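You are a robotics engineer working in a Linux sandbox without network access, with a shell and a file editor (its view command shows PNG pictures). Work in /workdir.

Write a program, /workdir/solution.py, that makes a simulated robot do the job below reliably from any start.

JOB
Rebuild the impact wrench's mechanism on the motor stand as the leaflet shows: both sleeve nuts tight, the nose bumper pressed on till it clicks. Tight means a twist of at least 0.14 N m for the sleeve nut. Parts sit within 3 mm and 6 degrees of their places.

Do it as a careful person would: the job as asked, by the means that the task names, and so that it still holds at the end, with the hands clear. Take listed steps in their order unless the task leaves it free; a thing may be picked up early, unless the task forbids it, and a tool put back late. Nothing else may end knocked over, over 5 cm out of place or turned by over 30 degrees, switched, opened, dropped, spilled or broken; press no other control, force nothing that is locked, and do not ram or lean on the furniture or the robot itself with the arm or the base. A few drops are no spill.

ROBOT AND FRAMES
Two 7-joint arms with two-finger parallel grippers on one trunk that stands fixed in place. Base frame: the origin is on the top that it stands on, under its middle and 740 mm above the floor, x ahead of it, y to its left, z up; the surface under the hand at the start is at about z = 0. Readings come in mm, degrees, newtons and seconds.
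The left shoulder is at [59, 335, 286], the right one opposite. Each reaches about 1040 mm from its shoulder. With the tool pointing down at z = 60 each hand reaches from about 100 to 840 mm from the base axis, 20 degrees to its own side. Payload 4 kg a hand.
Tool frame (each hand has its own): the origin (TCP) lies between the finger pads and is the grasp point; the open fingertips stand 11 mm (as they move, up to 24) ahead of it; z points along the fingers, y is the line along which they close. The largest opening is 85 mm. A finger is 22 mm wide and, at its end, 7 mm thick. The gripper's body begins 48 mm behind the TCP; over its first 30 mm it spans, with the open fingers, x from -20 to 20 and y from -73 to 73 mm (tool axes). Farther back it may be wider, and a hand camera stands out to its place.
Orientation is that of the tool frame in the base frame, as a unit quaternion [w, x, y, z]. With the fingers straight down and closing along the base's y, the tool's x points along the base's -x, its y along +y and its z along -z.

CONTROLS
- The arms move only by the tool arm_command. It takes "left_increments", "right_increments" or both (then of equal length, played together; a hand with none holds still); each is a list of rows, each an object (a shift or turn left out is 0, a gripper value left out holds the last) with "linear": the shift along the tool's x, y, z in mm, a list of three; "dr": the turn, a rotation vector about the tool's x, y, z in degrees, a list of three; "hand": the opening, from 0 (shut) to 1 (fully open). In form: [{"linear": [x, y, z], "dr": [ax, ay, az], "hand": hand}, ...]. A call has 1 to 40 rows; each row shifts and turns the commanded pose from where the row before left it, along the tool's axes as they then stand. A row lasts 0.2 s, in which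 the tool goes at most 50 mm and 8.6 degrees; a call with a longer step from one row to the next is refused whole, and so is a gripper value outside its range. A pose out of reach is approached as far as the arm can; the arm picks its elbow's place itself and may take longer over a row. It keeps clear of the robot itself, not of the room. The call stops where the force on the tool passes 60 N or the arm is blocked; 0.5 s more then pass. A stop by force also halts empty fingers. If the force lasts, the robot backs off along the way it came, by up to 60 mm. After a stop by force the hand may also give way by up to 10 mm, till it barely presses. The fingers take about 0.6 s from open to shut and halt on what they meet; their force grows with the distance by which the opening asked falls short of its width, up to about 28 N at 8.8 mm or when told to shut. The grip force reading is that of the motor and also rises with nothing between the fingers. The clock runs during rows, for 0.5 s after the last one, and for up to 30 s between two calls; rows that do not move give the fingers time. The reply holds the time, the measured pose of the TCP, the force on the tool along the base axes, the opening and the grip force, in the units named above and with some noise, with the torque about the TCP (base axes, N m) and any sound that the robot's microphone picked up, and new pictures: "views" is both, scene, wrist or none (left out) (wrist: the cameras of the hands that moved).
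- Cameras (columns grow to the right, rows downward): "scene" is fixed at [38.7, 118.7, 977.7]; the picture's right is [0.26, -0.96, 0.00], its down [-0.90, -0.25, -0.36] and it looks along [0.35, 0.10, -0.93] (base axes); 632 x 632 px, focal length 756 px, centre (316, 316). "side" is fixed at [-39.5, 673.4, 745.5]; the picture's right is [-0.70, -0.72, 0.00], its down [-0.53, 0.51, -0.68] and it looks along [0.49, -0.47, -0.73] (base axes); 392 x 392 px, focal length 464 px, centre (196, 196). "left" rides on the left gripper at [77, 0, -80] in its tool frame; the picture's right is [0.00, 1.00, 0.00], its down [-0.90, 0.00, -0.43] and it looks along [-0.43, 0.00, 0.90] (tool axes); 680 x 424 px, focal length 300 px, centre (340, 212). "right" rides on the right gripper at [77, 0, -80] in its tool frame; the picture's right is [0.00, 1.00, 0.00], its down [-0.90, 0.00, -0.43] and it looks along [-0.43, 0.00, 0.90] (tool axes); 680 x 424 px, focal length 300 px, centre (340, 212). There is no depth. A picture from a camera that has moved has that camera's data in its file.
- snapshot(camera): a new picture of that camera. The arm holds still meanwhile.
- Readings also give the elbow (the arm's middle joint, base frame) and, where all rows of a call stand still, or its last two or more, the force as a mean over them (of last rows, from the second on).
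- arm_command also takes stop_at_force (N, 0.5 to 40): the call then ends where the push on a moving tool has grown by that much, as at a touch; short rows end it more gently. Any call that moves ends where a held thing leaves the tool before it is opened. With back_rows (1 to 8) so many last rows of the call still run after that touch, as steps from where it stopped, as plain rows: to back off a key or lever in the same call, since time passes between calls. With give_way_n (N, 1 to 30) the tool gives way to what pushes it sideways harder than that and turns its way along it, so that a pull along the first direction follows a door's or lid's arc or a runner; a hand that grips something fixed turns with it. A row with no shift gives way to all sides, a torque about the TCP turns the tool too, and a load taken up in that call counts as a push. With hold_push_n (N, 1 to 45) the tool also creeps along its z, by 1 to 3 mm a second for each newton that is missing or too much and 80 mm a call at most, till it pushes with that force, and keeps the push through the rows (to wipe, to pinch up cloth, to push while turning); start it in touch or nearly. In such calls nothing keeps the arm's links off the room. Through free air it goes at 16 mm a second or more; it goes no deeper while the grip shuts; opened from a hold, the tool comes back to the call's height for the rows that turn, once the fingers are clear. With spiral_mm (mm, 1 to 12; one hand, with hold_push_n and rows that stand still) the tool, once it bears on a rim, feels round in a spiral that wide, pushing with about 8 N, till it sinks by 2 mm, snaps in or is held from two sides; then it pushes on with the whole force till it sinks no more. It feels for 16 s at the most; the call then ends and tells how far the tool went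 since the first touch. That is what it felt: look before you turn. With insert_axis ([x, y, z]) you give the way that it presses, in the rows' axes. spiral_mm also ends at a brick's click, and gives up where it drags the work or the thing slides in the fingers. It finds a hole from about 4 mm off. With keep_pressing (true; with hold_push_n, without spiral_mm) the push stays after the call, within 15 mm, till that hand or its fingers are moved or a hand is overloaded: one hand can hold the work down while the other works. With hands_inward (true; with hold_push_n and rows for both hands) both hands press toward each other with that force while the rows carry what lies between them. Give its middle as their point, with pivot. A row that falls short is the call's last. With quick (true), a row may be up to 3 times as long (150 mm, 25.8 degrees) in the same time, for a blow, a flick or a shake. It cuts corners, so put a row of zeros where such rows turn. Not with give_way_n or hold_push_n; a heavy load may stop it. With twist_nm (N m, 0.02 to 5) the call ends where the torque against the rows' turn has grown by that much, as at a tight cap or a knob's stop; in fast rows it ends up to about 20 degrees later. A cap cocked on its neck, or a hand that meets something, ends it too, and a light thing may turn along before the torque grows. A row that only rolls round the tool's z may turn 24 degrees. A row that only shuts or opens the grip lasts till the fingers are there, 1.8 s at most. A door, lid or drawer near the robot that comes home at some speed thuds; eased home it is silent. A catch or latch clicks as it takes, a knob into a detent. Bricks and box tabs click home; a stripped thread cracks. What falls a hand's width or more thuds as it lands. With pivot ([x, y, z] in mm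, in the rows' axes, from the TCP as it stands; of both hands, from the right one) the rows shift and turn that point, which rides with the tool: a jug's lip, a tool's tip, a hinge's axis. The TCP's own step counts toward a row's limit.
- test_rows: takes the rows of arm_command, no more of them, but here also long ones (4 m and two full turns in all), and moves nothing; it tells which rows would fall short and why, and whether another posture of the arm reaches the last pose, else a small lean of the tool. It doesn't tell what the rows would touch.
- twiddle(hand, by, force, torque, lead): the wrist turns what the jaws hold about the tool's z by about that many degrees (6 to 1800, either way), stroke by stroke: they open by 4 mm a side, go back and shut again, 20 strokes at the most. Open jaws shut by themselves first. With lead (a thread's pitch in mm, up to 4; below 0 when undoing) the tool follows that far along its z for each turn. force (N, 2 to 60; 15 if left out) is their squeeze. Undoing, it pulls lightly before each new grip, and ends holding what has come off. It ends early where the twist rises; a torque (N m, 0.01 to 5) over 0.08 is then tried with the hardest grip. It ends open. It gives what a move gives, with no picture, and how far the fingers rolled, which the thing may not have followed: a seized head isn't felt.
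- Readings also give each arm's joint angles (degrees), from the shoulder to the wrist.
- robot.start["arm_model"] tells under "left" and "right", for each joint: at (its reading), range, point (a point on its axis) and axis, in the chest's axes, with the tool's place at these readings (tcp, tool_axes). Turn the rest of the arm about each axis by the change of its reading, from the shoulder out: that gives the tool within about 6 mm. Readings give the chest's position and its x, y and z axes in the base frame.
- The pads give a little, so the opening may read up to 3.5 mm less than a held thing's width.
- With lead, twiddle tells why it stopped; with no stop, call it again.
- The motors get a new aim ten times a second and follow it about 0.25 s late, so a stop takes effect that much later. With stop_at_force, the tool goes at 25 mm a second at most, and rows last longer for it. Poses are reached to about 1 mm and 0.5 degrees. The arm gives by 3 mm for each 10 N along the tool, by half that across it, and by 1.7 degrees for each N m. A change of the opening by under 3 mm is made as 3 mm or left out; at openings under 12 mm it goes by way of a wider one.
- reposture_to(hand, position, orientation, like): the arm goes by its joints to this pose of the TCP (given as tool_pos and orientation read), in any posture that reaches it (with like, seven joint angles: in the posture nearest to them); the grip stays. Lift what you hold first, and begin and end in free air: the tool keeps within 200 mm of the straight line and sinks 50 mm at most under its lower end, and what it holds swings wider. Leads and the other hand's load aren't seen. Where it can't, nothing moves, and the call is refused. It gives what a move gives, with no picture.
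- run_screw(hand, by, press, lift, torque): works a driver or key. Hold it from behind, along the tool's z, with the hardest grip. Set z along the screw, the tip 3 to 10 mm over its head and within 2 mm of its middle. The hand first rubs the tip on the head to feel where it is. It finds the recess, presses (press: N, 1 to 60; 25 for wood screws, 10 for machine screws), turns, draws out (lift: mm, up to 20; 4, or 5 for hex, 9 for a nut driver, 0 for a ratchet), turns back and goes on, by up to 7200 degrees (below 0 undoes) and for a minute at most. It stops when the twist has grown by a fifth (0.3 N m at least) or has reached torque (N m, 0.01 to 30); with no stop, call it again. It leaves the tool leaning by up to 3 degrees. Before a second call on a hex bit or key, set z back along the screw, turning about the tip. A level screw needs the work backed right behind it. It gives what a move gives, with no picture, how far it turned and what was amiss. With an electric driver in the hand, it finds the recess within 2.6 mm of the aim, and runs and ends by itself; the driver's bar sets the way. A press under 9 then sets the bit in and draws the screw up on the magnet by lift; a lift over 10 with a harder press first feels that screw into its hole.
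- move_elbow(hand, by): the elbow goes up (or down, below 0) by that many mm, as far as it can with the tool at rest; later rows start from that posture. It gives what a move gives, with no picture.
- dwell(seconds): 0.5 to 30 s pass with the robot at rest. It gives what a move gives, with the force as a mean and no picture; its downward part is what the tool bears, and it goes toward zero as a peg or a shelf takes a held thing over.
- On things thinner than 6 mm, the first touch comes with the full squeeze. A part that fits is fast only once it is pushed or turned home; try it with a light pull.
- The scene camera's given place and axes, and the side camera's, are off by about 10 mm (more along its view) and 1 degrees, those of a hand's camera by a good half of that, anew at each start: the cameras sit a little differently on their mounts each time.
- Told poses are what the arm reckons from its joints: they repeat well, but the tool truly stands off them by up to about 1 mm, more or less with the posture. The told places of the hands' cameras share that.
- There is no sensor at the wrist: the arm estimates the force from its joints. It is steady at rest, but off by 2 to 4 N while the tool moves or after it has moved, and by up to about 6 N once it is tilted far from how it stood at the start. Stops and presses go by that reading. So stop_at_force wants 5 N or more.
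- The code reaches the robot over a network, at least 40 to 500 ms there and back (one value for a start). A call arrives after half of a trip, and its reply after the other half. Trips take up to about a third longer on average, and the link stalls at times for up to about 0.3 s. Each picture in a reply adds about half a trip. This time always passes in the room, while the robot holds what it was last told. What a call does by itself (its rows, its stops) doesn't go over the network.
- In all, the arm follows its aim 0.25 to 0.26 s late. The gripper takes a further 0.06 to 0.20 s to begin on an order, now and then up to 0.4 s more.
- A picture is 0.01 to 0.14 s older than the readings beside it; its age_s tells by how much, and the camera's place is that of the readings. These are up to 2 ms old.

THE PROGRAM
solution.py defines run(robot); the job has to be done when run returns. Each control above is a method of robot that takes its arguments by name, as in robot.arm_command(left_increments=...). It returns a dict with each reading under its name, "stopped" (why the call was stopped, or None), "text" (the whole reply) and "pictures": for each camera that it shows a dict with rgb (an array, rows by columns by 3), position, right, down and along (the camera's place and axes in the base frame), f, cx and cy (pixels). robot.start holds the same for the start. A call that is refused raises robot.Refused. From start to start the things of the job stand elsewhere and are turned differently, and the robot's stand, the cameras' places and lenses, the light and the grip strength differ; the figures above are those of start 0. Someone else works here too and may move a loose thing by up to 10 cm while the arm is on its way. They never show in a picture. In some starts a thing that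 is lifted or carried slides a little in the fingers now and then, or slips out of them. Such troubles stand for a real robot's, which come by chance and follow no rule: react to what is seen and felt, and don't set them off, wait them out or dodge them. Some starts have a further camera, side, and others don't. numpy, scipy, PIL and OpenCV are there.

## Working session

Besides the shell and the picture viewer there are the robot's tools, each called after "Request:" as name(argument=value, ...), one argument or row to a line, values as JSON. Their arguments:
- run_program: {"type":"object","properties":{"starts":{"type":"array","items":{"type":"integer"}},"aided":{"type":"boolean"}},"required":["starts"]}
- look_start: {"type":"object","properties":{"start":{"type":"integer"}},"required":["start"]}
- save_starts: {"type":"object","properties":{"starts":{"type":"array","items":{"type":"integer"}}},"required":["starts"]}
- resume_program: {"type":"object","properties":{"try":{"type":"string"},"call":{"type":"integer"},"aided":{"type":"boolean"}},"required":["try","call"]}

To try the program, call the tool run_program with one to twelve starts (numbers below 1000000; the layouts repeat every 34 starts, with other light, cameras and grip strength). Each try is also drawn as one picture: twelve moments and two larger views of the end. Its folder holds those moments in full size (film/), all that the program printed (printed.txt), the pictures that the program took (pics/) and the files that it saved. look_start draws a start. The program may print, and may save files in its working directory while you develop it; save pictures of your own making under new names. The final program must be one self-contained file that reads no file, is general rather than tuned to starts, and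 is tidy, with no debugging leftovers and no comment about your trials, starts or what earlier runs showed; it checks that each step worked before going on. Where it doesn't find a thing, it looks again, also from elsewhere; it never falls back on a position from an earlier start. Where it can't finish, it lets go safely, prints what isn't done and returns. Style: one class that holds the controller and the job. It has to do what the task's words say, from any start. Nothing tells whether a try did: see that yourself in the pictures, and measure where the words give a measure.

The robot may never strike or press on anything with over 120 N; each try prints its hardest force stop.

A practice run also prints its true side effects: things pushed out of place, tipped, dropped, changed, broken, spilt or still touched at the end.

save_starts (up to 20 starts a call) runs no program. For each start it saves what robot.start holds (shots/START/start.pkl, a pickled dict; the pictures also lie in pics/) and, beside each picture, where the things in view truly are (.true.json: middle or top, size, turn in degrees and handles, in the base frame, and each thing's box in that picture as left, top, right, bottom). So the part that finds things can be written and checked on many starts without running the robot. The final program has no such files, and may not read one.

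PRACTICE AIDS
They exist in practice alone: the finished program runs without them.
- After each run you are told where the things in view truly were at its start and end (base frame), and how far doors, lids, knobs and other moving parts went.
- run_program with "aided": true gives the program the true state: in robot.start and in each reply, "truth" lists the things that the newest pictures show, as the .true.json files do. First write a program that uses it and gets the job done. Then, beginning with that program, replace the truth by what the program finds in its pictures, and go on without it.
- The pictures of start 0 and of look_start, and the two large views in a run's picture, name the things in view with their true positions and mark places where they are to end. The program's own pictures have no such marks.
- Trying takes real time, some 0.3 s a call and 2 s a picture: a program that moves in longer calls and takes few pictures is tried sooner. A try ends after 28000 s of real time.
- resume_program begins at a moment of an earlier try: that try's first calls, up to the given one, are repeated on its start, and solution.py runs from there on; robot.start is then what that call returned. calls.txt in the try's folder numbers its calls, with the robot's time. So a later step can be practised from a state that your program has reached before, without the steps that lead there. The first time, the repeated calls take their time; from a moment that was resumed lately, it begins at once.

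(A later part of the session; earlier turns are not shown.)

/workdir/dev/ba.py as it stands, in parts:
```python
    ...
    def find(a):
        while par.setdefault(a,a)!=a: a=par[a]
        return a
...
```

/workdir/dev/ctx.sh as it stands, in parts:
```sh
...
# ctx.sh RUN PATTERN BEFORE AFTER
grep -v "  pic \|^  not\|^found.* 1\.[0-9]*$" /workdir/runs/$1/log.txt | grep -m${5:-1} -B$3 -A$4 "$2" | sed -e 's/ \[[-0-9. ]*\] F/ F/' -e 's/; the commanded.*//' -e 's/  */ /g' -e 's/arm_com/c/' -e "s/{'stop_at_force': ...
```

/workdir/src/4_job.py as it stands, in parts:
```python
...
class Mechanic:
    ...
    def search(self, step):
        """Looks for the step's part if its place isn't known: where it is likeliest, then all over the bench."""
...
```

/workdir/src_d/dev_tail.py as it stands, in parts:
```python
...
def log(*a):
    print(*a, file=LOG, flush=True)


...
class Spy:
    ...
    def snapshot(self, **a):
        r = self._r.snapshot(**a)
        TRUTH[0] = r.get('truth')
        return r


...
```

```bash
cd /workdir; grep -v "  pic \|^  not" runs/030_start56/log.txt | awk '/===== hammer case/{f=1} f' | sed -e 's/ \[[-0-9. ]*\] F/ F/' -e 's/; the commanded.*//' -e 's/  */ /g' -e 's/arm_com/c/' -e "s/{'stop_at_force': 7}/feel/" -e 's/ j \[[-0-9, ]*\]//' | cut -c1-170 | grep -n "" | grep -v "^[0-9]*: > [0-9.]* . \(repostu\|move_el\|c [0-9]* \[\)" | head -120
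```

```text
1:===== hammer case
2:plan hammer case right True pitch 0 pick 0 w 33 45 merit 13.7
4:travel [469.5 -28.76 181.66] 246 False
9:sight hammer case [-0.15 0.54 -0. 0. -0. -0.7 ] 0.78 0.78
11: > 835.7 r c 8 feel [469.7 -27.5 122.2] F [1.2, -1.1, -0.1] Tz -0.03 w 45.6 0.1 
13:in hand [-0. -0.08 -0. -0. 0. -0.15] 0.28
15:placing 0 3.6
16:travel [380.71 163.72 333.1 ] 333 False
18:!!! it slipped out of the fingers 
20:travel [435.49 -18.65 154.71] 334 False
25:travel [478.18 5.99 154.71] 155 False
28:travel [502.82 -36.69 154.71] 155 False
31:travel [460.14 -61.34 154.71] 155 False
34:found hammer case [487.5 -22.3 60. ] 0 0.73
35:plan hammer case right True pitch 0 pick 0 w 33 45 merit 13.7
37:travel [487.49 -22.31 181.6 ] 182 True
42:sight hammer case [-0.06 0.28 -0. -0. 0. -0.53] 0.81 0.81
44: > 886.8 r c 8 feel [487.2 -22.4 122. ] F [0.3, -1.1, 0.0] Tz 0.01 w 44.8 0.1 
46:in hand [-0.27 -0.06 -0. -0. -0.01 0.15] 0.28
48:placing 0 3.6
49:travel [380.35 164.36 332.95] 333 False
54:in hand [ 0.2 0.1 -0. -0.01 0.01 0.1 ] 0.4
55: slid? [ 0.32 0.07 -0.56 -0.01 -0. 0.17] 0.45 False
56:stand [ 0.25 -0.38 -0. -0. 0. -0.12] 0.64
57: > 902.1 r c 5 feel [380.6 164.3 316.4] F [1.2, -0.8, -2.4] Tz 0.16 w 32.8 32.0 
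58:travel [380.59 164.19 315.95] 316 False
60:in hand [ 0.03 0.03 -0. -0.01 0. 0.01] 0.39
61: slid? [ 0.14 0.01 -0.49 -0.01 0.01 0.05] 0.43 False
62:stand [-0.16 0.05 -0. -0. 0. -0.01] 0.59
63:travel [380.44 164.27 314.95] 316 False
66: > 915.4 r c 40 feel [380.7 164.6 206.6] F [1.9, -1.2, -3.2] Tz 0.05 w 32.8 31.9 
67: > 918.0 r c 8 feel [380.6 164.4 192.5] F [0.7, -1.8, -0.1] Tz 0.05 w 32.8 31.9 stopped in row 8 (right hand): touch 
68:down at 0.5
71:on stand [(0.0, 0.78), (19.6, 0.36), (36.3, 0.23), (71.8, 0.07), (114.4, 0.09)]
72:
73:===== sleeve nut
74:plan sleeve nut right True pitch 0 pick 0 w 20.8 32.8 merit 10.0
76:travel [357.63 24.14 176. ] 237 True
81:sight sleeve nut [-0.37 0.2 -0.01 0. -0. -0.03] 0.96 0.96
83: > 938.7 r c 8 feel [357.2 24.3 115.4] F [1.4, -0.3, 0.6] Tz -0.03 w 32.3 0.0 
85:in hand [-0.23 -0.24 0. 0.01 -0.01 -0.01] 0.43
87:placing 0 6.1
88:travel [380.74 210.06 320.95] 321 False
93:in hand [-0.17 -0.03 0. 0.01 -0.01 0.01] 0.42
94: slid? [-12.34 -0.18 2.05 0.09 -7.99 1.08] 0.24 False
95:stand [ 0.34 -0.23 -0. 0. -0. -0.05] 0.58
96: > 957.6 r c 28 feel [381.1 210. 211.3] F [-0.1, -0.1, -0.1] Tz 0.03 w 20.8 31.4 
97:travel [381.14 209.99 211.44] 211 False
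99:in hand [ 0.42 0.03 0. 0. -0.01 -0. ] 0.39
100: slid? [ 0.04 0.02 1.19 -0. 0.12 -0.01] 0.4 False
101:stand [ 0.05 0.49 -0. -0. -0. -0.06] 0.56
102:travel [381.21 210.06 210.44] 211 False
105: > 964.3 r c 9 feel [380.7 210.3 197.5] F [0.8, -0.7, 4.5] Tz -0.01 w 20.8 31.7 
106:down at 0.1
107: > 1026.1 r twiddle 0 {'by': 1800, 'torque': 0.25, 'lead': 1.0} [380.7 209.3 195.5] F [1.7, -0.1, -0.5] Tz 0.01 w 32.0 0.1 
108:twiddle 4.1 
110: > 1096.6 r twiddle 0 {'by': 1800, 'torque': 0.25, 'lead': 1.0} [381. 209.7 193.5] F [0.4, -0.4, -0.9] Tz 0.02 w 31.7 0.0 
111:twiddle 2.1 
113: > 1135.3 r twiddle 0 {'by': 1800, 'torque': 0.25, 'lead': 1.0} [380.7 210. 191.5] F [-1.1, 0.0, -1.1] Tz -0.05 w 32.0 0.0 the twist at the wrist rose to the torque asked
114:twiddle 0.1 the twist at the wrist rose to the torque asked for
116:on stand [(0.4, 0.88), (10.8, 0.51)]
117:
118:===== sleeve nut
119:plan sleeve nut right True pitch 0 pick 0 w 20.8 32.8 merit 9.8
121:travel [357.67 -45.77 176. ] 236 False
125:sight sleeve nut [ 0.58 0.05 -0.01 -0. 0. -0.03] 1.14 1.14
127: > 1150.2 r c 8 feel [358.3 -45.9 115.5] F [0.1, -0.8, -0.1] Tz 0.08 w 32.0 0.0 
129:in hand [-0.58 0.31 -0. -0.02 0.01 -0.04] 0.44
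131:placing -20 6.8
132:travel [381.26 117.65 321.16] 321 False
137:in hand [ 0.04 0.03 0. -0.01 0. -0.02] 0.41
138: slid? [-7.34 0. 1.47 -0.03 -4.69 0.05] 0.28 False
139:stand [-0.59 0.16 -0. 0. 0. 0.15] 0.55
140: > 1168.8 r c 28 feel [381.5 117.7 211.7] F [1.3, -2.0, 0.0] Tz 0.0 w 20.8 31.9 
141:travel [380.8 117.83 211.65] 212 False
143:in hand [0.35 0.15 0. 0.01 0. 0.02] 0.33
144: slid? [ 0.16 0.09 1.49 -0. 0.22 0.01] 0.37 False
145:stand [-0.09 0.04 -0. 0. 0. -0.07] 0.56
146:travel [380.82 118.2 210.65] 212 False
149: > 1175.5 r c 9 feel [381. 117.7 197.8] F [-0.1, -1.0, 4.8] Tz 0.24 w 20.8 32.2 
150:down at 0.1
151: > 1192.2 r twiddle 0 {'by': 1800, 'torque': 0.25, 'lead': 1.0} [383.8 115. 202.2] F [-0.4, -0.8, -1.3] Tz 0.11 w 0.0 25.9 the grip shut on nothing 
152:twiddle 10.6 the grip shut on nothing
153: > 1194.4 r twiddle 0 {'by': -540, 'lead': -1.0} [383.9 115. 202.1] F [-0.5, -0.9, -1.4] Tz 0.11 w 0.0 26.0 the jaws are shut, and hold nothing 
154:!!! it does not run down its thread: the grip shut on nothing 
157:travel [300.46 147.02 221.37] 247 False
162:travel [376.07 113.63 246.37] 246 False
166:travel [403.36 91.03 242.62] 246 False
170:travel [354.26 95.32 242.62] 243 True
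174:on stand [(0.0, -0.21), (6.3, -0.19), (10.5, -0.2)]
175:travel [335.88 -19.02 154.71] 243 False
179:travel [384.98 -23.32 154.71] 155 False
182:travel [380.68 -72.42 154.71] 155 False
185:travel [323.96 -51.77 154.71] 155 True
217:found nose bumper [209.6 117.2 12. ] 18 0.93
218:travel [207.98 592.65 154.71] 312 True
223:travel [257.08 596.94 154.71] 155 True
227:travel [252.79 646.04 154.71] 155 False
229:travel [203.69 641.75 154.71] 155 False
231:travel [399.77 577.2 154.71] 155 True
235:travel [448.87 581.49 154.71] 155 False
237:travel [444.58 630.59 154.71] 155 False
239:travel [395.48 626.3 154.71] 155 False
246:travel [ 206.47 -304.19 175.53] 380 False
291:found nose bumper [209.6 117.4 11.8] 18 0.97
292:travel [320.8 168.28 242.62] 322 False
295:travel [419.18 125.14 221.37] 243 False
298:travel [359.6 214.52 242.62] 243 False
302:travel [326.86 202.6 242.62] 243 False
305:on stand [(-0.0, -0.23), (6.4, -0.23), (10.5, -0.24)]
306:travel [201.92 595.59 154.71] 243 False
310:travel [251.02 599.89 154.71] 155 True
313:travel [246.72 648.99 154.71] 155 False
315:travel [197.62 644.69 154.71] 155 False
318:found sleeve nut [223.7 702.7 8.4] 87 0.31
319:plan sleeve nut left False pitch 80 pick 7 w 11.8 23.8 merit 13.9
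321:travel [223.31 723.16 90.22] 155 False
324:sight sleeve nut [ 3.64 -10.67 -0.06 0.06 -0.07 1.13] 0.19 0.32
325:!!! it is no longer where it was 
328:travel [221.53 625.07 154.71] 155 True
```

View /workdir/runs/030_start56/film.png

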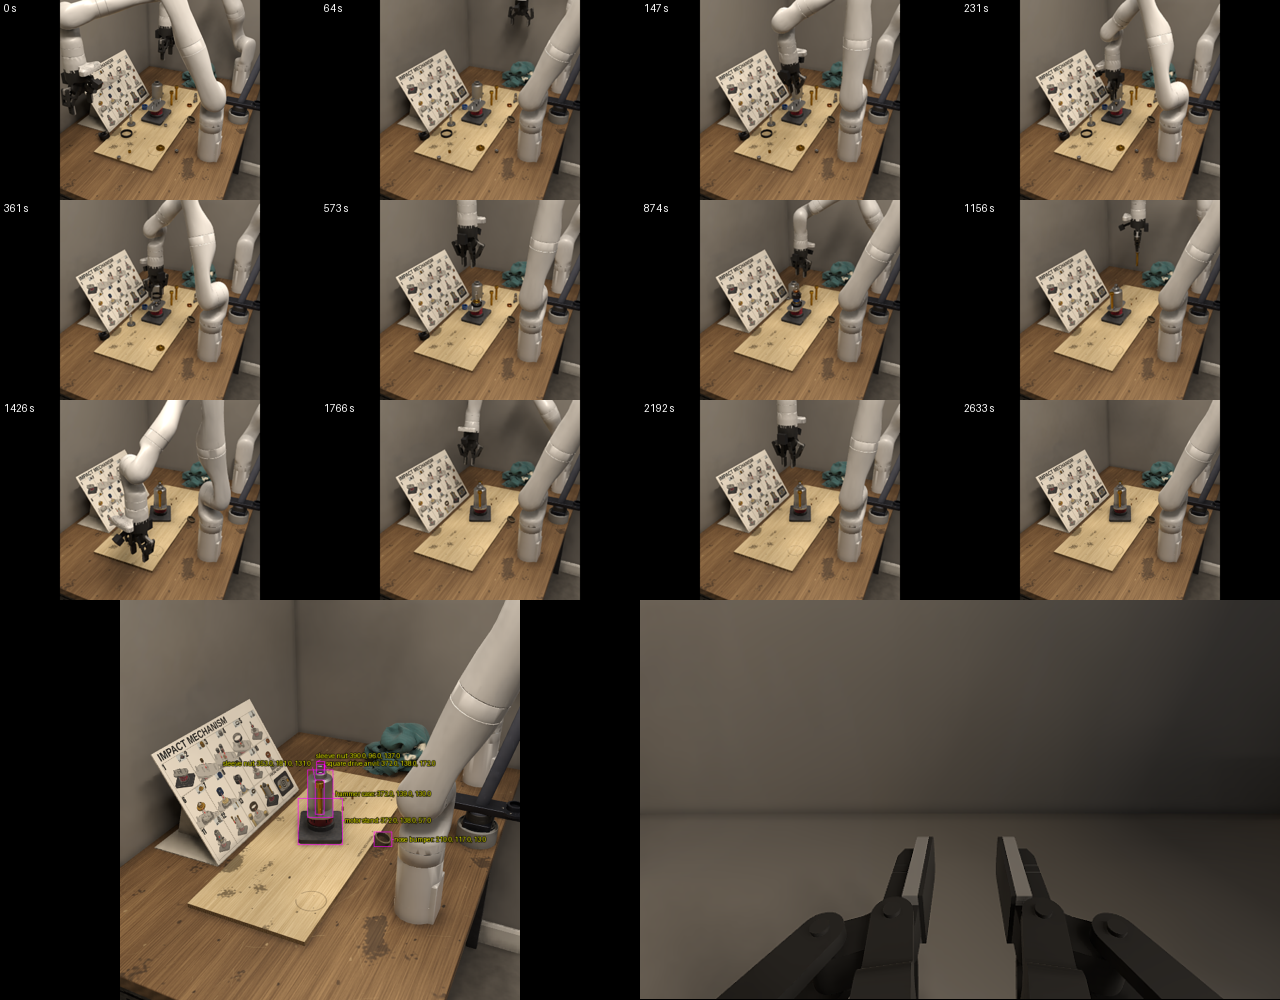

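```bash
cd /workdir; grep -n "twiddle" runs/030_start56/calls.txt; grep -B3 -A2 "1192.2" runs/030_start56/log.txt | cut -c1-250;  grep -B3 -A0 "1026.1" runs/030_start56/log.txt | cut -c1-250; grep -h twiddle runs/02[2-9]*/log.txt runs/030*/log.txt | grep "^   >" | awk '{print $2}' | wc -l; ls runs/030_start56/film; cp solution.py /tmp/sol_dev.py
```

```text
514:514 1026.1 s twiddle
516:516 1096.6 s twiddle
518:518 1135.3 s twiddle
542:542 1192.2 s twiddle
543:543 1194.4 s twiddle
   > 1173.0 r arm_com 1  [381.1 117.6 209.8] [ 0.2 -0.6 -0.9 -0.2  0.  -0.2] F [0.3, -1.2, -2.0] Tz 0.11 w 20.8 31.3 j [-121, -38, -168, 71, -8, 72, -136]  
   > 1175.5 r arm_com 9 {'stop_at_force': 7} [381.  117.7 197.8] [ 0.1 -0.5  3.1 -0.2  0.  -0.2] F [-0.1, -1.0, 4.8] Tz 0.24 w 20.8 32.2 j [-112, -40, -150, 72, -19, 73, -128]  
down at 0.1
   > 1192.2 r twiddle 0 {'by': 1800, 'torque': 0.25, 'lead': 1.0} [383.8 115.  202.2]  F [-0.4, -0.8, -1.3] Tz 0.11 w 0.0 25.9 j [-117, -39, -159, 72, -13, 72, 8] the grip shut on nothing 
twiddle 10.6 the grip shut on nothing
   > 1194.4 r twiddle 0 {'by': -540, 'lead': -1.0} [383.9 115.  202.1]  F [-0.5, -0.9, -1.4] Tz 0.11 w 0.0 26.0 j [-117, -39, -159, 72, -13, 72, 8] the jaws are shut, and hold nothing 
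   > 961.8 r arm_com 1  [381.  210.2 209.9] [-0.3  0.2 -0.5  0.2  0.3  0.2] F [0.8, 0.6, -1.1] Tz 0.08 w 20.8 31.5 j [-119, -49, -168, 49, -9, 83, 38]  
   > 964.3 r arm_com 9 {'stop_at_force': 7} [380.7 210.3 197.5] [-0.6  0.3  3.1 -0.2 -0.1  0. ] F [0.8, -0.7, 4.5] Tz -0.01 w 20.8 31.7 j [-112, -51, -151, 50, -22, 83, 44]  
down at 0.1
   > 1026.1 r twiddle 0 {'by': 1800, 'torque': 0.25, 'lead': 1.0} [380.7 209.3 195.5]  F [1.7, -0.1, -0.5] Tz 0.01 w 32.0 0.1 j [-100, -67, -93, 49, -71, 103, -150]  
152
00_0s.png
01_64s.png
02_147s.png
03_231s.png
04_361s.png
05_573s.png
06_874s.png
07_1156s.png
08_1426s.png
09_1766s.png
10_2192s.png
11_2633s.png
```

```bash
cd /workdir; grep -v "  pic \|^  not" runs/030_start56/log.txt | awk '/===== hammer case/{f=1} f' | grep "^   >\|=====\|!!!" | sed -e 's/ \[[-0-9. ]*\] F.*Tz [-0-9.]*//' -e 's/; the commanded.*//' -e 's/  */ /g' -e 's/arm_com/c/' -e "s/{'stop_at_force': 7}/feel/"  | cut -c1-120 | head -62; echo; for d in runs/02[2-9]* runs/030*; do python3 - $d <<'E'
import sys,re,os
f=sys.argv[1]+'/log.txt'
if os.path.exists(f):
    J=[eval(m.group(1)) for l in open(f) for m in [re.search(r' j (\[[-0-9, ]*\])',l)] if m]
    T=[eval(m.group(1)) for l in open(f) if 'twiddle' in l for m in [re.search(r' j (\[[-0-9, ]*\])',l)] if m]
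    print(sys.argv[1][5:],sum(abs(j[2])>100 for j in J),[j[2] for j in T],end=' | ')
E
done
```

```text
===== hammer case
 > 824.1 r c 3 [380.1 163.9 225.4] w 45.6 0.0 j [-114, -44, -154, 59, -17, 81, 151] 
 > 825.1 r c 1 [380.2 163.7 245.9] w 45.6 0.0 j [-114, -43, -154, 56, -17, 84, 150] 
 > 828.0 r c 11 [469.1 -28.7 245.5] w 45.6 0.1 j [-120, -36, -133, 77, -26, 78, 94] 
 > 830.0 r move_el 0 {'by': 100} [469.5 -29. 246. ] w 45.6 0.1 j [-138, -30, -165, 78, -8, 73, 80] 
 > 831.5 r c 4 [469.6 -29. 182.1] w 45.6 0.0 j [-129, -36, -150, 84, -19, 65, 89] 
 > 833.2 r c 3 [469.3 -28.2 143.5] w 45.6 0.1 j [-128, -39, -150, 87, -21, 60, 90] 
 > 835.7 r c 8 feel [469.7 -27.5 122.2] w 45.6 0.1 j [-129, -40, -152, 88, -21, 57, 90] 
 > 837.2 r c 3 [469.6 -27.6 122.2] w 32.8 31.7 j [-129, -40, -152, 88, -21, 57, 90] 
 > 838.8 r c 3 [469.6 -28.1 142.5] w 32.8 32.0 j [-129, -39, -151, 87, -20, 60, 89] 
 > 841.2 r c 7 [469.2 -27.7 334.1] w 0.0 25.5 j [-129, -30, -148, 64, -15, 90, 84] stopped in row 7 (right hand): the he
!!! it slipped out of the fingers 
 > 842.9 r c 3 [469. -27.7 333.9] w 40.0 0.1 j [-129, -30, -148, 64, -15, 90, 84] 
 > 845.2 r c 8 [435. -18.6 334.1] w 40.0 0.1 j [-124, -27, -148, 69, -14, 87, 139] 
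 > 846.5 r move_el 0 {'by': 100} [435.4 -18.6 334.2] w 40.0 0.1 j [-131, -26, -160, 70, -8, 86, 135] 
 > 848.8 r c 8 [434.9 -18.9 174.9] w 40.0 0.1 j [-126, -34, -152, 89, -17, 62, 142] 
 > 849.7 r c 1 [435.5 -18.7 154.6] w 40.0 0.0 j [-126, -35, -152, 90, -18, 59, 143] 
 > 853.3 r c 12 [478.2 6.1 154.6] w 40.0 0.2 j [-118, -46, -132, 79, -35, 70, 64] 
 > 855.2 r move_el 0 {'by': 100} [478.3 6. 154.8] w 40.0 0.0 j [-134, -39, -163, 80, -12, 63, 48] 
 > 858.7 r c 12 [502.9 -37.1 154.7] w 40.0 0.0 j [-124, -44, -134, 81, -33, 68, -21] 
 > 860.9 r move_el 0 {'by': 100} [502.9 -37. 155.2] w 40.0 0.1 j [-145, -38, -172, 82, -6, 61, -42] 
 > 864.3 r c 12 [460.4 -61.7 155.6] w 40.0 0.0 j [-120, -39, -133, 92, -31, 63, -110] 
 > 866.1 r move_el 0 {'by': 100} [460.3 -61.7 154.6] w 40.0 0.1 j [-134, -33, -157, 92, -14, 57, -124] 
 > 874.1 r c 3 [460.3 -61.8 154.6] w 44.8 0.1 j [-134, -33, -157, 92, -15, 57, -124] 
 > 875.0 r c 1 [459.8 -61.8 182. ] w 44.8 0.1 j [-131, -32, -151, 90, -17, 62, -122] 
 > 879.7 r c 20 [481.1 -32.1 181.3] w 44.8 0.1 j [-130, -37, -151, 82, -19, 66, 34] 
 > 881.6 r c 6 [488.1 -22.7 182.3] w 44.8 0.0 j [-130, -38, -150, 80, -19, 67, 80] 
 > 882.8 r move_el 0 {'by': 100} [488. -22.8 181.9] w 44.8 0.0 j [-134, -37, -157, 80, -15, 66, 76] 
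 > 884.5 r c 3 [487. -22.2 143.1] w 44.8 0.0 j [-130, -41, -151, 83, -21, 62, 81] 
 > 886.8 r c 8 feel [487.2 -22.4 122. ] w 44.8 0.1 j [-130, -42, -151, 84, -22, 59, 82] 
 > 888.3 r c 3 [487.3 -22.5 122. ] w 32.8 31.7 j [-130, -42, -151, 84, -22, 59, 82] 
 > 889.9 r c 3 [486.7 -22.4 142.2] w 32.8 31.7 j [-130, -41, -150, 83, -22, 62, 81] 
 > 892.0 r c 7 [487.8 -22.5 333. ] w 32.8 32.1 j [-130, -33, -147, 60, -17, 92, 76] 
 > 895.3 r c 13 [417.7 99.2 333.7] w 32.8 31.6 j [-112, -42, -128, 51, -32, 99, -34] 
 > 897.4 r c 7 [381.3 164. 333.9] w 32.8 31.4 j [-108, -48, -122, 40, -41, 105, -97] 
 > 899.9 r move_el 0 {'by': 100} [381. 163.7 334.1] w 32.8 32.0 j [-121, -41, -168, 41, -8, 98, -110] 
 > 902.1 r c 5 feel [380.6 164.3 316.4] w 32.8 32.0 j [-117, -42, -158, 44, -15, 96, -107] 
 > 903.6 r move_el 0 {'by': 100} [380.7 164.2 317.3] w 32.8 32.1 j [-122, -41, -172, 45, -6, 94, -111] 
 > 905.1 r move_el 0 {'by': 100} [380.7 164.3 317.2] w 32.8 31.7 j [-122, -41, -172, 45, -6, 94, -111] 
 > 906.0 r c 1 [380.5 164.2 315.5] w 32.8 31.6 j [-122, -41, -171, 45, -6, 94, -111] 
 > 915.4 r c 40 feel [380.7 164.6 206.6] w 32.8 31.9 j [-111, -45, -149, 61, -22, 79, -101] 
 > 918.0 r c 8 feel [380.6 164.4 192.5] w 32.8 31.9 j [-111, -46, -148, 63, -23, 77, -100] stopped in row 8 (right hand)
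 > 920.3 r c 3 [380.4 165. 191.4] w 40.3 0.0 j [-111, -46, -148, 63, -23, 77, -100] 
 > 922.0 r c 5 [380.1 164.7 236.3] w 40.3 0.1 j [-111, -44, -146, 58, -23, 84, -101] 
===== sleeve nut
 > 924.3 r c 3 [380. 164.8 235.9] w 32.3 0.0 j [-111, -44, -146, 58, -23, 84, -101] 
 > 929.0 r c 20 [365.7 73.7 236. ] w 32.3 0.1 j [-112, -32, -150, 79, -16, 73, 58] 
 > 931.9 r c 11 [357.8 24.2 236.5] w 32.3 0.0 j [-114, -26, -151, 88, -13, 69, 145] 
 > 933.2 r move_el 0 {'by': 100} [357.8 24.6 236.5] w 32.3 0.1 j [-121, -25, -162, 88, -8, 68, 140] 
 > 934.7 r c 4 [357.4 24.2 174.2] w 32.3 0.1 j [-116, -30, -155, 94, -14, 59, 146] 
 > 936.4 r c 3 [357.4 24.1 136.7] w 32.3 0.1 j [-116, -33, -155, 97, -17, 53, 148] 
 > 938.7 r c 8 feel [357.2 24.3 115.4] w 32.3 0.0 j [-117, -35, -155, 99, -18, 50, 149] 
 > 940.4 r c 3 [357.4 24.4 115.5] w 20.8 31.7 j [-117, -35, -155, 99, -18, 50, 149] 
 > 942.6 r c 6 [357.6 24.7 160.3] w 20.8 31.2 j [-116, -31, -155, 95, -15, 57, 146] 
 > 944.6 r c 6 [357.3 24.3 320.8] w 20.8 31.9 j [-112, -24, -148, 77, -12, 83, 144] 
 > 947.5 r c 10 [376.9 179.2 320. ] w 20.8 31.9 j [-111, -47, -138, 38, -30, 102, 62] 
 > 948.7 r c 2 [380.7 210.3 320.5] w 20.8 32.4 j [-114, -52, -137, 25, -35, 108, 42] 
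 > 950.8 r move_el 0 {'by': 100} [380.7 210.1 320.5] w 20.8 31.9 j [-122, -50, -173, 26, -6, 104, 35] 
 > 957.6 r c 28 feel [381.1 210. 211.3] w 20.8 31.4 j [-111, -52, -146, 48, -26, 86, 46] 
 > 959.3 r move_el 0 {'by': 100} [381.1 210. 211.8] w 20.8 31.7 j [-119, -49, -168, 48, -9, 83, 38] 
 > 960.9 r move_el 0 {'by': 100} [381. 209.9 211.6] w 20.8 32.1 j [-119, -49, -168, 48, -9, 83, 38] 
 > 961.8 r c 1 [381. 210.2 209.9] w 20.8 31.5 j [-119, -49, -168, 49, -9, 83, 38] 

022_start12 0 [50, 50, 26, 27, 26, 15] | 022_start5 0 [66, 65, 20, 36, 34, 0] | 022_start6 0 [31, 61, 21, 89, 88, 40] | 022_start8 23 [38, 36, 14, 64, 61, 21] | 023_start16 0 [] | 023_start18 0 [33, 29, 15, 50, 51, 22] | 023_start19 0 [] | 023_start20 0 [28, 25, -9, 39, 40, 20] | 024_start16 107 [59, 59, 24, 28, 28, 12] | 024_start19 0 [49, 51, 17, 65, 65, 25] | 024_start21 4 [90, 89, 45, 102, 101, 56] | 024_start23 0 [] | 025_start23 0 [] | 025_start25 0 [38, 38, 15, 60, 60, 27] | 025_start26 0 [] | 025_start28 0 [32, 28, 14] | 026_start30 0 [34, 32, 11, 25, 26, 11] | 026_start31 0 [33, 31, 0, 33, 31, 1] | 026_start33 205 [21, 92, 43, 69, 69, 58] | 026_start57 0 [60, 61, 27, 17, 79, 50] | 027_start34 0 [35, 30, 5, 34, 36, 1] | 027_start36 13 [60, 60, 30, 92, 91, 49] | 027_start60 0 [] | 027_start62 0 [28, 28, 9, -44, -96, -54] | 029_start38 0 [25, 24, -11, 30, 32, 16] | 029_start41 0 [37, 38, -16, 33, 30, -5] | 029_start43 0 [60, 60, 28, 92, 91, 49] | 029_start94 0 [27, 77, 32, 37, 59, 7] | 030_start47 0 [64, 66, 30, 82, 81, 36] | 030_start48 0 [30, 28, -12, 39, 40, -10] | 030_start49 0 [32, 28, -7, 47, 47, -2] | 030_start56 145 [-93, -91, -93, -159, -159] | 
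```

```bash
cd /workdir; cat > solution.py <<'E'
import numpy as np, cv2
def run(robot):
    def show(t,r): print(t, r['clock'], np.round(r['right_tool_pos'],1), np.round(r['right_orientation'],3), np.round(r['right_joint angles']), r['right_width'], r['stopped'], r.get('heard'))
    def pic(n):
        cv2.imwrite(n+'.png',robot.snapshot(camera='right')['pictures']['right']['rgb'][:,:,::-1])
    show('start',robot.start)
    r=robot.twiddle(hand='right',by=1800,torque=0.25,lead=1.0)
    show('tw',r); print(r['text'][:900])
    pic('a')
E
```

```text
(no output)
```

Request:
resume_program(
  try="runs/030_start56",
  call=541,
)

```text
start 56: the program ran to its end; ended at 1193 s after 2 calls; force stops 0; side effects: none; picture: runs/031_start56/film.png
truly, at the start (base frame, mm): motor stand middle [381.0, 164.0, 57.0], turned -90.0 degrees; sun gear middle [362.0, 466.0, 18.0], turned -47.0 degrees; planet gear middle [382.0, 518.0, 18.0], turned -94.0 degrees; planet gear middle [187.0, 368.0, 6.0], turned -153.0 degrees; planet gear middle [303.0, 225.0, 18.0], turned -81.0 degrees; ring gear middle [441.0, 361.0, 18.0], turned -176.0 degrees; cam shaft middle [463.0, 280.0, 43.0], turned -47.0 degrees; spring seat middle [255.0, 387.0, 19.0], turned 100.0 degrees; hammer spring middle [473.0, 119.0, 23.0], turned -69.0 degrees; impact hammer middle [526.0, 417.0, 21.0], turned -164.0 degrees; square drive anvil middle [252.0, -70.0, 37.0], turned 179.0 degrees; bronze bushing middle [264.0, -6.0, 18.0], turned -157.0 degrees; hammer case middle [470.0, -29.0, 60.0], turned 77.0 degrees; sleeve nut middle [358.0, 24.0, 55.0], turned -90.0 degrees; sleeve nut middle [358.0, -46.0, 55.0], turned -90.0 degrees; nose bumper middle [210.0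, 117.0, 13.0], turned -92.0 degrees
truly, at the end (base frame, mm): motor stand middle [372.0, 138.0, 57.0], turned -66.0 degrees; sun gear middle [372.0, 138.0, 88.0], turned 169.0 degrees; planet gear middle [370.0, 124.0, 88.0], turned -7.0 degrees; planet gear middle [385.0, 144.0, 88.0], turned 135.0 degrees; ring gear middle [371.0, 138.0, 88.0], turned -42.0 degrees; cam shaft middle [372.0, 138.0, 125.0], turned 174.0 degrees; spring seat middle [372.0, 138.0, 106.0], turned 19.0 degrees; hammer spring middle [373.0, 139.0, 115.0], turned 74.0 degrees; impact hammer middle [373.0, 139.0, 140.0], turned -64.0 degrees; square drive anvil middle [373.0, 138.0, 172.0], turned -69.0 degrees; bronze bushing middle [373.0, 138.0, 161.0], turned -67.0 degrees; hammer case middle [372.0, 139.0, 130.0], turned -66.0 degrees; sleeve nut middle [353.0, 181.0, 131.0], turned 178.0 degrees; sleeve nut middle [390.0, 96.0, 137.0], turned 134.0 degrees; nose bumper middle [210.0, 117.0, 13.0], turned -92.0 degrees; impact wrench parts board middle [366.0, 164.0, 13.0], turned -90.0 degrees
start 1175.5 [381.  118.2 198.3] [-0.002 -0.707  0.708 -0.002] [-112.  -40. -150.   72.  -19.   73. -128.] 20.8 None None
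tw 1192.2 [383.8 115.3 202.6] [0.006 0.906 0.423 0.001] [-117.  -39. -159.   72.  -13.   72.    8.] 0.0 the grip shut on nothing None
clock: 1192.2
left_tool_pos: [419.8, 324.6, 909.6]
left_orientation: [-0.499, 0.5, -0.5, 0.5]
left_ft_force: [1.7, -3.6, -0.5]
left_mean force: [1.51, -3.4, -0.6]
left_wrist_torque: [-0.05, 0.34, 0.86]
left_width: 53.1
left_gripper_force: 0.0
left_joint angles: [5.6, -22.2, 0.3, 64.0, 7.1, 48.5, 85.3]
left_elbow: [-98.0, 351.2, 675.1]
right_tool_pos: [383.8, 115.3, 202.6]
right_orientation: [0.006, 0.906, 0.423, 0.001]
right_ft_force: [-0.4, -0.8, -1.3]
right_mean force: [-0.37, -0.8, -1.28]
right_wrist_torque: [0.13, 0.05, 0.11]
right_width: 0.0
right_gripper_force: 26.1
right_joint angles: [-116.8, -38.8, -158.7, 72.0, -13.1, 71.7, 8.0]
right_elbow: [164.1, -85.2, 612.1]
chest position: [0.1, -0.2, 285.9]
chest axes: [[1.0, 0.0, 0.0], [0.0, 1.0, 0.0], [0.0, 0.0, 1.0]]
fingers rolled: 40.0
strokes: 1
stopped: the grip shut on nothing
```

View /workdir/runs/031_start56/film.png

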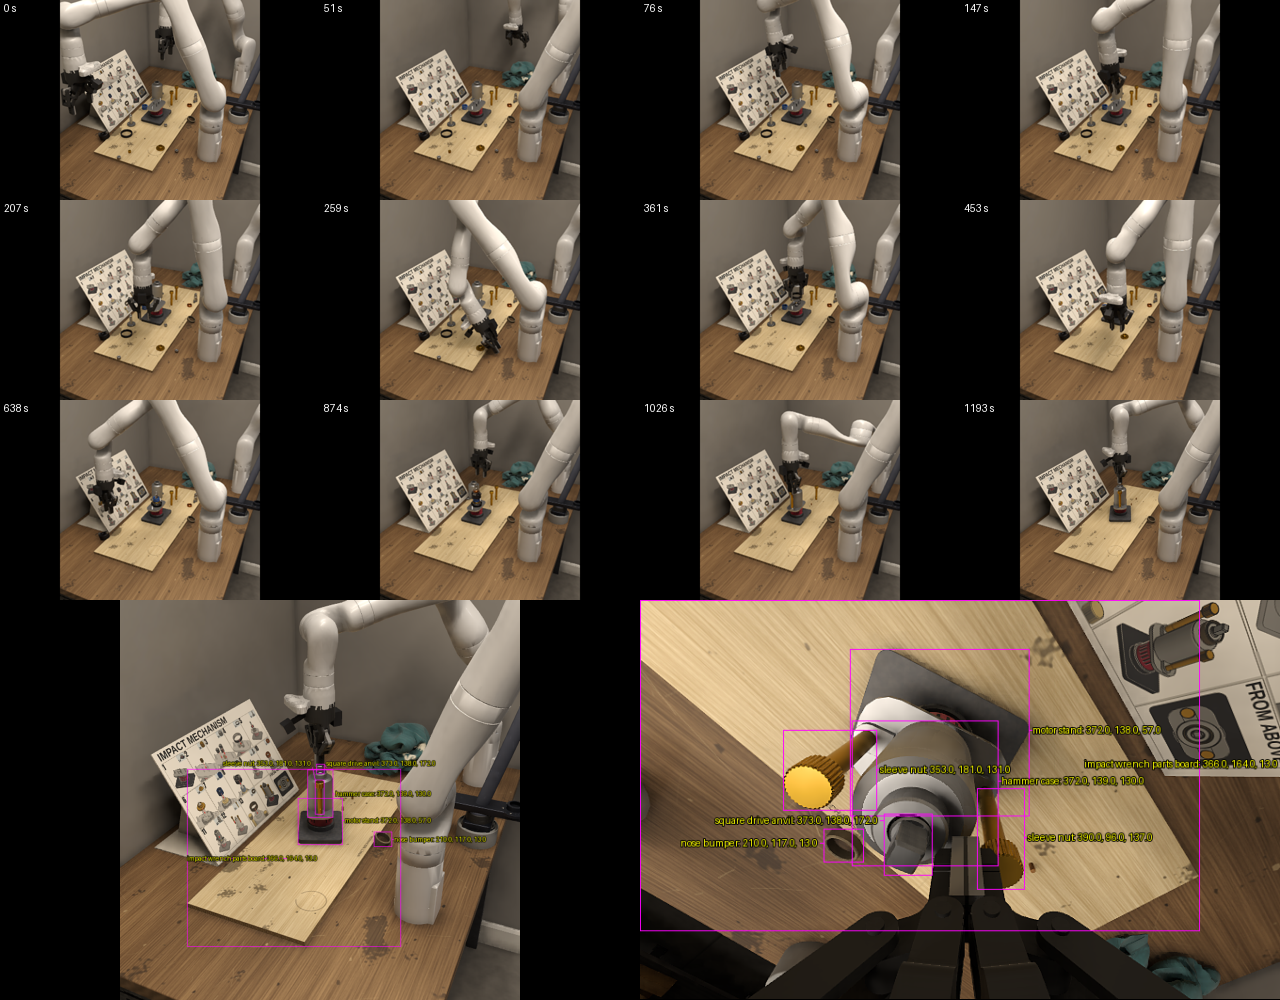

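```bash
cd /workdir; ls runs/031_start56 runs/031_start56/film; for d in runs/02[2-9]* runs/030*; do python3 - $d <<'E'
import sys,re,os
f=sys.argv[1]+'/log.txt'
if os.path.exists(f):
    L=[l for l in open(f) if l.startswith('   >')]
    for a,b in zip(L,L[1:]):
        if 'twiddle' in b and 'twiddle' not in a and 'stop_at' in a:
            g=lambda l:(float(l.split()[1]),l.split()[2],eval(re.search(r' j (\[[-0-9, ]*\])',l).group(1)),re.search(r'\[([-0-9. ]*)\]',l).group(1).split())
            (t0,h,j0,p0),(t1,_,j1,p1)=g(a),g(b)
            print(sys.argv[1][5:],h,round(t1-t0),j0[2],j0[6],'->',j1[2],j1[6],[round(float(y)-float(x),1) for x,y in zip(p0,p1)])
E
done | awk '{printf "%s | ", $0; if (NR%2==0) print ""}'
```

```text
runs/031_start56:
a.png
calls.txt
film
film.png
pics
printed.txt
solution.py

runs/031_start56/film:
00_0s.png
01_51s.png
02_76s.png
03_147s.png
04_207s.png
05_259s.png
06_361s.png
07_453s.png
08_638s.png
09_874s.png
10_1026s.png
11_1193s.png
022_start12 r 72 25 -128 -> 50 -176 [-0.1, 0.3, -1.6] | 022_start12 r 71 22 -136 -> 27 -165 [-1.0, 1.1, -2.7] | 
022_start5 r 63 -2 -21 -> 66 -175 [-0.7, -0.6, -1.8] | 022_start5 r 60 16 -10 -> 36 -171 [-0.9, -0.2, -2.0] | 
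022_start6 r 64 -20 133 -> 31 -152 [-0.3, 0.6, -1.5] | 022_start6 r 66 15 -40 -> 89 -175 [0.6, -0.2, -2.3] | 
022_start8 r 62 5 60 -> 38 -174 [0.7, -1.2, -2.7] | 022_start8 r 65 -10 67 -> 64 -176 [0.0, 0.0, -2.4] | 
023_start18 r 62 2 34 -> 33 -172 [0.2, 0.0, -2.0] | 023_start18 r 59 18 -132 -> 50 -175 [0.0, -0.4, -3.0] | 
023_start20 r 62 7 34 -> 28 -168 [0.1, -0.7, -2.7] | 023_start20 r 71 14 -137 -> 39 -175 [-0.1, 1.2, -2.1] | 
024_start16 r 65 -7 40 -> 59 -175 [0.5, 0.6, -2.0] | 024_start16 r 71 22 -131 -> 28 -168 [-0.5, -0.8, -2.5] | 
024_start19 r 60 17 -112 -> 49 -175 [0.5, -0.3, -2.0] | 024_start19 r 62 8 -106 -> 65 -175 [0.1, 0.2, -0.1] | 
024_start21 r 67 -19 46 -> 90 -175 [-0.2, -3.0, -2.4] | 024_start21 r 63 25 -106 -> 102 -176 [-0.5, 1.5, -2.3] | 
025_start25 r 70 21 -134 -> 38 -175 [0.7, 0.4, -0.8] | 025_start25 r 61 12 -132 -> 60 -175 [0.2, 0.1, -1.3] | 
025_start28 r 63 -4 56 -> 32 -169 [0.0, 0.2, -2.6] | 026_start30 r 62 -8 51 -> 34 -170 [-0.1, -0.3, -1.9] | 
026_start30 r 71 13 -127 -> 25 -163 [0.4, 0.8, -2.2] | 026_start31 r 63 -17 90 -> 33 -166 [-0.3, 0.3, -3.1] | 
026_start31 r 63 -25 77 -> 33 -175 [0.2, -0.2, -2.1] | 026_start33 r 64 -18 146 -> 21 -150 [-0.3, -0.1, -2.6] | 
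026_start33 r 63 28 -8 -> 69 -175 [-0.7, -0.2, -2.1] | 026_start57 r 60 24 -125 -> 60 -176 [-0.4, -1.0, -1.6] | 
026_start57 r 72 -7 -131 -> 17 -151 [0.1, 0.2, -2.5] | 027_start34 r 64 4 103 -> 35 -172 [0.6, -0.1, -2.3] | 
027_start34 r 64 -24 96 -> 34 -175 [-0.5, 0.2, -2.4] | 027_start36 r 61 16 -129 -> 60 -175 [0.0, -0.4, -1.6] | 
027_start36 r 63 28 -116 -> 92 -175 [0.0, -0.6, -1.5] | 027_start62 r 71 19 -115 -> 28 -161 [-0.3, 0.9, -1.5] | 
027_start62 l 64 20 -120 -> -44 168 [0.7, -0.9, -2.9] | 029_start38 r 70 28 -138 -> 25 -159 [0.0, 0.4, -3.0] | 
029_start38 r 71 13 -133 -> 30 -175 [-0.5, -0.8, -1.4] | 029_start41 r 64 -19 107 -> 37 -175 [-0.1, -0.2, -2.1] | 
029_start41 r 64 -18 116 -> 33 -170 [0.0, 0.1, -2.9] | 029_start43 r 60 4 -135 -> 60 -175 [-0.5, 0.1, -2.6] | 
029_start43 r 63 22 -118 -> 92 -175 [-0.5, 1.0, -1.3] | 029_start94 r 64 -26 120 -> 27 -165 [-1.1, 0.1, -1.7] | 
029_start94 r 64 2 136 -> 37 -157 [-0.7, 0.1, -2.0] | 030_start47 r 61 -6 -132 -> 64 -175 [-0.6, -1.0, -1.6] | 
030_start47 r 66 23 71 -> 82 -176 [0.3, 0.4, -2.6] | 030_start48 r 60 12 -33 -> 30 -165 [-1.4, -0.5, -1.7] | 
030_start48 r 61 -9 -49 -> 39 -175 [0.1, 0.0, -2.3] | 030_start49 r 60 8 -38 -> 32 -168 [0.9, 0.6, -3.0] | 
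030_start49 r 61 17 -40 -> 47 -175 [0.3, -0.3, -2.1] | 030_start56 r 62 -151 44 -> -93 -150 [0.0, -1.0, -2.0] | 
030_start56 r 17 -150 -128 -> -159 8 [2.8, -2.7, 4.4] | 
```

```bash
cd /workdir; for d in 022_start8 024_start16 026_start33 030_start56; do python3 - runs/$d <<'E'
import sys,re,os
L=[l for l in open(sys.argv[1]+'/log.txt') if l.startswith('   >')]
g=lambda l:(l.split()[1],l.split()[2],l.split()[3],l.split()[4],re.search(r'\[([-0-9. ]*)\]',l).group(1),eval(re.search(r' j (\[[-0-9, ]*\])',l).group(1)))
G=[g(l) for l in L]
print(sys.argv[1])
for k in range(1,len(G)):
    a,b=abs(G[k-1][5][2])>100,abs(G[k][5][2])>100
    if a!=b and G[k-1][1]==G[k][1]:
        print('  in' if b else '  out')
        for x in G[k-(3 if b else 1):k+1]: print('    ',*x)
E
done | head -90
cat > solution.py <<'E'
import numpy as np, cv2
def run(robot):
    def show(t,r): print(t, r['clock'], np.round(r['right_tool_pos'],1), np.round(r['right_joint angles']), r['right_width'], r['stopped'], r.get('heard'), r['text'][r['text'].find('fingers rolled'):].replace('\n',' ')[:50])
    show('start',robot.start)
    show('open',robot.arm_command(right_increments=[{'hand':29/85},{},{}]))
    for k in range(3): show('roll',robot.arm_command(right_increments=[{'dr':[0,0,-8]}]*7))
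    show('tw',robot.twiddle(hand='right',by=1800,torque=0.25,lead=1.0))
E
```

```text
runs/022_start8
  in
     473.1 r arm_com 5 195.4 -73.4 379.1 [-45, -28, -66, 95, -25, 97, -10]
     475.0 r move_el 0 195.7 -74.6 379.7 [-22, -8, -71, 95, -8, 88, -37]
     477.0 r arm_com 7 195.9 -74.  240.6 [-51, -13, -98, 116, -14, 63, -28]
     479.1 r arm_com 7 196.  -74.6 102.  [-78, -28, -121, 131, -39, 41, -3]
  out
     506.6 r arm_com 3 406.2  44.5 232.8 [-116, -34, -146, 78, -19, 74, 62]
     511.5 r arm_com 20  256.6 -113.7  232.6 [-65, -23, -88, 117, -25, 66, -79]
  in
     511.5 r arm_com 20  256.6 -113.7  232.6 [-65, -23, -88, 117, -25, 66, -79]
     512.7 r arm_com 3  234.9 -137.6  232.2 [-57, -28, -75, 121, -28, 69, -94]
     514.7 r move_el 0  234.2 -138.7  232.1 [-49, -6, -88, 121, -8, 59, -124]
     516.7 r arm_com 7  234.8 -137.9   99.4 [-92, -26, -121, 136, -38, 37, -90]
  out
     523.5 r arm_com 3  235.  -138.4   59.7 [-101, -31, -131, 138, -51, 30, -78]
     526.0 r arm_com 7  235.  -138.8  250.5 [-50, 6, -100, 119, 6, 62, -142]
runs/024_start16
  in
     376.0 l arm_com 6 320.7 127.  315.  [68, 3, 33, 102, -2, 75, -168]
     379.9 l arm_com 15 133.3 443.1 315.  [66, -58, 68, 112, 13, 109, -75]
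     381.9 l move_el 0 133.9 442.9 314.8 [59, -40, 82, 112, 10, 105, -49]
     385.0 l arm_com 12 132.6 441.2  74.7 [76, -63, 114, 130, 40, 72, -58]
  out
     421.0 l arm_com 4 357.9 432.7 157.1 [124, -17, 139, 124, 16, 44, -115]
     425.7 l arm_com 20 328.4 238.9 156.8 [136, -31, 97, 130, 40, 54, -27]
  in
     421.0 l arm_com 4 357.9 432.7 157.1 [124, -17, 139, 124, 16, 44, -115]
     425.7 l arm_com 20 328.4 238.9 156.8 [136, -31, 97, 130, 40, 54, -27]
     428.2 l arm_com 9 315.3 152.4 156.9 [155, -46, 88, 125, 51, 67, 14]
     430.4 l move_el 0 315.2 152.5 156.7 [163, -22, 119, 125, 27, 47, 46]
  out
     444.5 l arm_com 3 313.9 152.5 155.1 [161, -25, 114, 126, 31, 48, 41]
     446.0 l arm_com 4 308.4 258.6 155.9 [129, -22, 99, 134, 31, 47, 68]
  in
     442.2 l arm_com 6 314.2 152.6 155.  [161, -25, 114, 126, 31, 48, 41]
     444.5 l arm_com 3 313.9 152.5 155.1 [161, -25, 114, 126, 31, 48, 41]
     446.0 l arm_com 4 308.4 258.6 155.9 [129, -22, 99, 134, 31, 47, 68]
     448.4 l move_el 0 308.5 258.4 155.4 [154, -9, 138, 133, 10, 41, 96]
  out
     479.5 l arm_com 3 310.3 137.5 151.1 [165, -27, 114, 125, 33, 49, -34]
     483.3 l arm_com 15 309.9 349.9 151.5 [115, -59, 71, 135, 55, 80, 78]
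  in
     485.0 l move_el 0 309.9 349.4 151.4 [109, -41, 83, 135, 48, 61, 94]
     486.1 l arm_com 2 308.8 348.9 131.3 [112, -41, 89, 137, 52, 57, 92]
     487.9 l arm_com 3 308.  348.4  92.7 [118, -44, 99, 141, 61, 51, 85]
     490.2 l arm_com 8 308.6 348.8  70.1 [122, -46, 104, 142, 68, 49, 80]
  out
     491.9 l arm_com 3 308.6 348.8  70.2 [122, -46, 104, 142, 68, 49, 80]
     493.6 l arm_com 3 308.9 348.1  90.3 [119, -44, 100, 141, 62, 51, 85]
  in
     491.9 l arm_com 3 308.6 348.8  70.2 [122, -46, 104, 142, 68, 49, 80]
     493.6 l arm_com 3 308.9 348.1  90.3 [119, -44, 100, 141, 62, 51, 85]
     495.2 l arm_com 4 308.2 347.9 185.7 [104, -39, 76, 131, 41, 66, 99]
     499.9 l arm_com 20 309.2 180.  185.5 [157, -12, 122, 125, 14, 50, -47]
  out
     516.7 l arm_com 3 309.5 137.8 197.3 [160, -18, 112, 120, 21, 54, -102]
     520.4 l arm_com 14 277.5 464.3 198.5 [91, -63, 60, 129, 50, 94, 13]
  in
     522.1 l move_el 0 277.8 463.9 198.7 [80, -45, 71, 129, 44, 74, 31]
     524.0 l arm_com 5 277.4 463.4 102.8 [90, -50, 91, 139, 62, 60, 19]
     525.7 l arm_com 3 276.7 463.7  65.2 [95, -54, 99, 142, 72, 57, 13]
     528.0 l arm_com 8 277.  464.   42.8 [98, -57, 104, 143, 78, 56, 8]
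  out
     530.1 l arm_com 3 277.  464.1  42.9 [98, -57, 104, 143, 78, 56, 8]
     531.9 l arm_com 3 276.8 463.9  62.7 [95, -54, 100, 142, 72, 57, 12]
  in
     530.1 l arm_com 3 277.  464.1  42.9 [98, -57, 104, 143, 78, 56, 8]
     531.9 l arm_com 3 276.8 463.9  62.7 [95, -54, 100, 142, 72, 57, 12]
     533.7 l arm_com 5 277.1 463.  212.4 [78, -44, 69, 128, 42, 76, 33]
     536.7 l arm_com 10 310.9 137.2 212.3 [157, -17, 109, 118, 20, 57, -21]
  out
     573.7 l arm_com 6 423.7 296.1 215.3 [138, -22, 122, 110, 21, 60, -100]
     578.0 l arm_com 18 310.7 137.7 214.9 [153, -39, 84, 118, 41, 72, -19]
  in
     571.6 l arm_com 3 423.8 295.5  64.4 [153, -37, 140, 121, 41, 36, -117]
     573.7 l arm_com 6 423.7 296.1 215.3 [138, -22, 122, 110, 21, 60, -100]
     578.0 l arm_com 18 310.7 137.7 214.9 [153, -39, 84, 118, 41, 72, -19]
     581.0 l move_el 0 310.7 137.8 215.  [175, -9, 136, 118, 8, 55, 24]
  out
     634.9 l arm_com 6 311.6 138.3 201.7 [159, -19, 111, 119, 21, 56, -111]
     637.4 l arm_com 4 311.3 138.3 300.  [140, -7, 98, 107, 7, 73, -96]
runs/026_start33
  in
     151.4 l arm_com 3 329.8 289.6 240.5 [-1, 1, 4, 120, -13, 62, 107]
     152.7 l arm_com 2 330.  289.9 281.3 [-1, -2, 4, 115, -12, 70, 105]
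     155.7 l arm_com 10  93.9 134.8 280.  [-40, -19, -86, 113, -18, 90, 7]
     158.4 l move_el 0  94.4 135.6 280.4 [-69, -3, -131, 114, -8, 84, -14]
  out
     629.3 l arm_com 4 398.3 -65.2 300.8 [-117, -32, -150, 67, -16, 85, 23]Exception ignored on flushing sys.stdout:
BrokenPipeError: [Errno 32] Broken pipe
```

Request:
resume_program(
  try="runs/030_start56",
  call=541,
)

```text
start 56: the program ran to its end; ended at 1246 s after 5 calls; force stops 0; side effects: none; picture: runs/032_start56/film.png
truly, at the start (base frame, mm): motor stand middle [381.0, 164.0, 57.0], turned -90.0 degrees; sun gear middle [362.0, 466.0, 18.0], turned -47.0 degrees; planet gear middle [382.0, 518.0, 18.0], turned -94.0 degrees; planet gear middle [187.0, 368.0, 6.0], turned -153.0 degrees; planet gear middle [303.0, 225.0, 18.0], turned -81.0 degrees; ring gear middle [441.0, 361.0, 18.0], turned -176.0 degrees; cam shaft middle [463.0, 280.0, 43.0], turned -47.0 degrees; spring seat middle [255.0, 387.0, 19.0], turned 100.0 degrees; hammer spring middle [473.0, 119.0, 23.0], turned -69.0 degrees; impact hammer middle [526.0, 417.0, 21.0], turned -164.0 degrees; square drive anvil middle [252.0, -70.0, 37.0], turned 179.0 degrees; bronze bushing middle [264.0, -6.0, 18.0], turned -157.0 degrees; hammer case middle [470.0, -29.0, 60.0], turned 77.0 degrees; sleeve nut middle [358.0, 24.0, 55.0], turned -90.0 degrees; sleeve nut middle [358.0, -46.0, 55.0], turned -90.0 degrees; nose bumper middle [210.0, 117.0, 13.0], turned -92.0 degrees
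truly, at the end (base frame, mm): motor stand middle [381.0, 164.0, 57.0], turned -90.0 degrees; square drive anvil middle [381.0, 164.0, 172.0], turned -89.0 degrees; hammer case middle [381.0, 164.0, 130.0], turned -90.0 degrees; sleeve nut middle [381.0, 210.0, 131.0], turned 154.0 degrees; sleeve nut middle [381.0, 118.0, 134.0], turned -60.0 degrees; nose bumper middle [210.0, 117.0, 13.0], turned -92.0 degrees; impact wrench parts board middle [366.0, 164.0, 13.0], turned -90.0 degrees; impact mechanism leaflet middle [626.0, 164.0, 133.0], turned -90.0 degrees
start 1175.5 [381.  118.2 198.3] [-112.  -40. -150.   72.  -19.   73. -128.] 20.8 None None ]
open 1177.4 [380.9 118.2 198.3] [-112.  -40. -150.   72.  -19.   73. -128.] 28.8 None None ]
roll 1179.5 [380.7 118.3 195.4] [-112.  -41. -150.   72.  -20.   72.  -72.] 28.8 None None ]
roll 1181.6 [380.8 118.5 194.9] [-112.  -40. -150.   72.  -20.   72.  -16.] 28.8 None None ]
roll 1183.7 [380.3 118.4 195.6] [-112.  -40. -150.   72.  -20.   72.   40.] 28.8 None None ]
tw 1245.9 [381.4 118.7 193. ] [ -94.  -66.  -85.   72.  -69.  101. -153.] 32.0 None None fingers rolled: 940.0 strokes: 6
```

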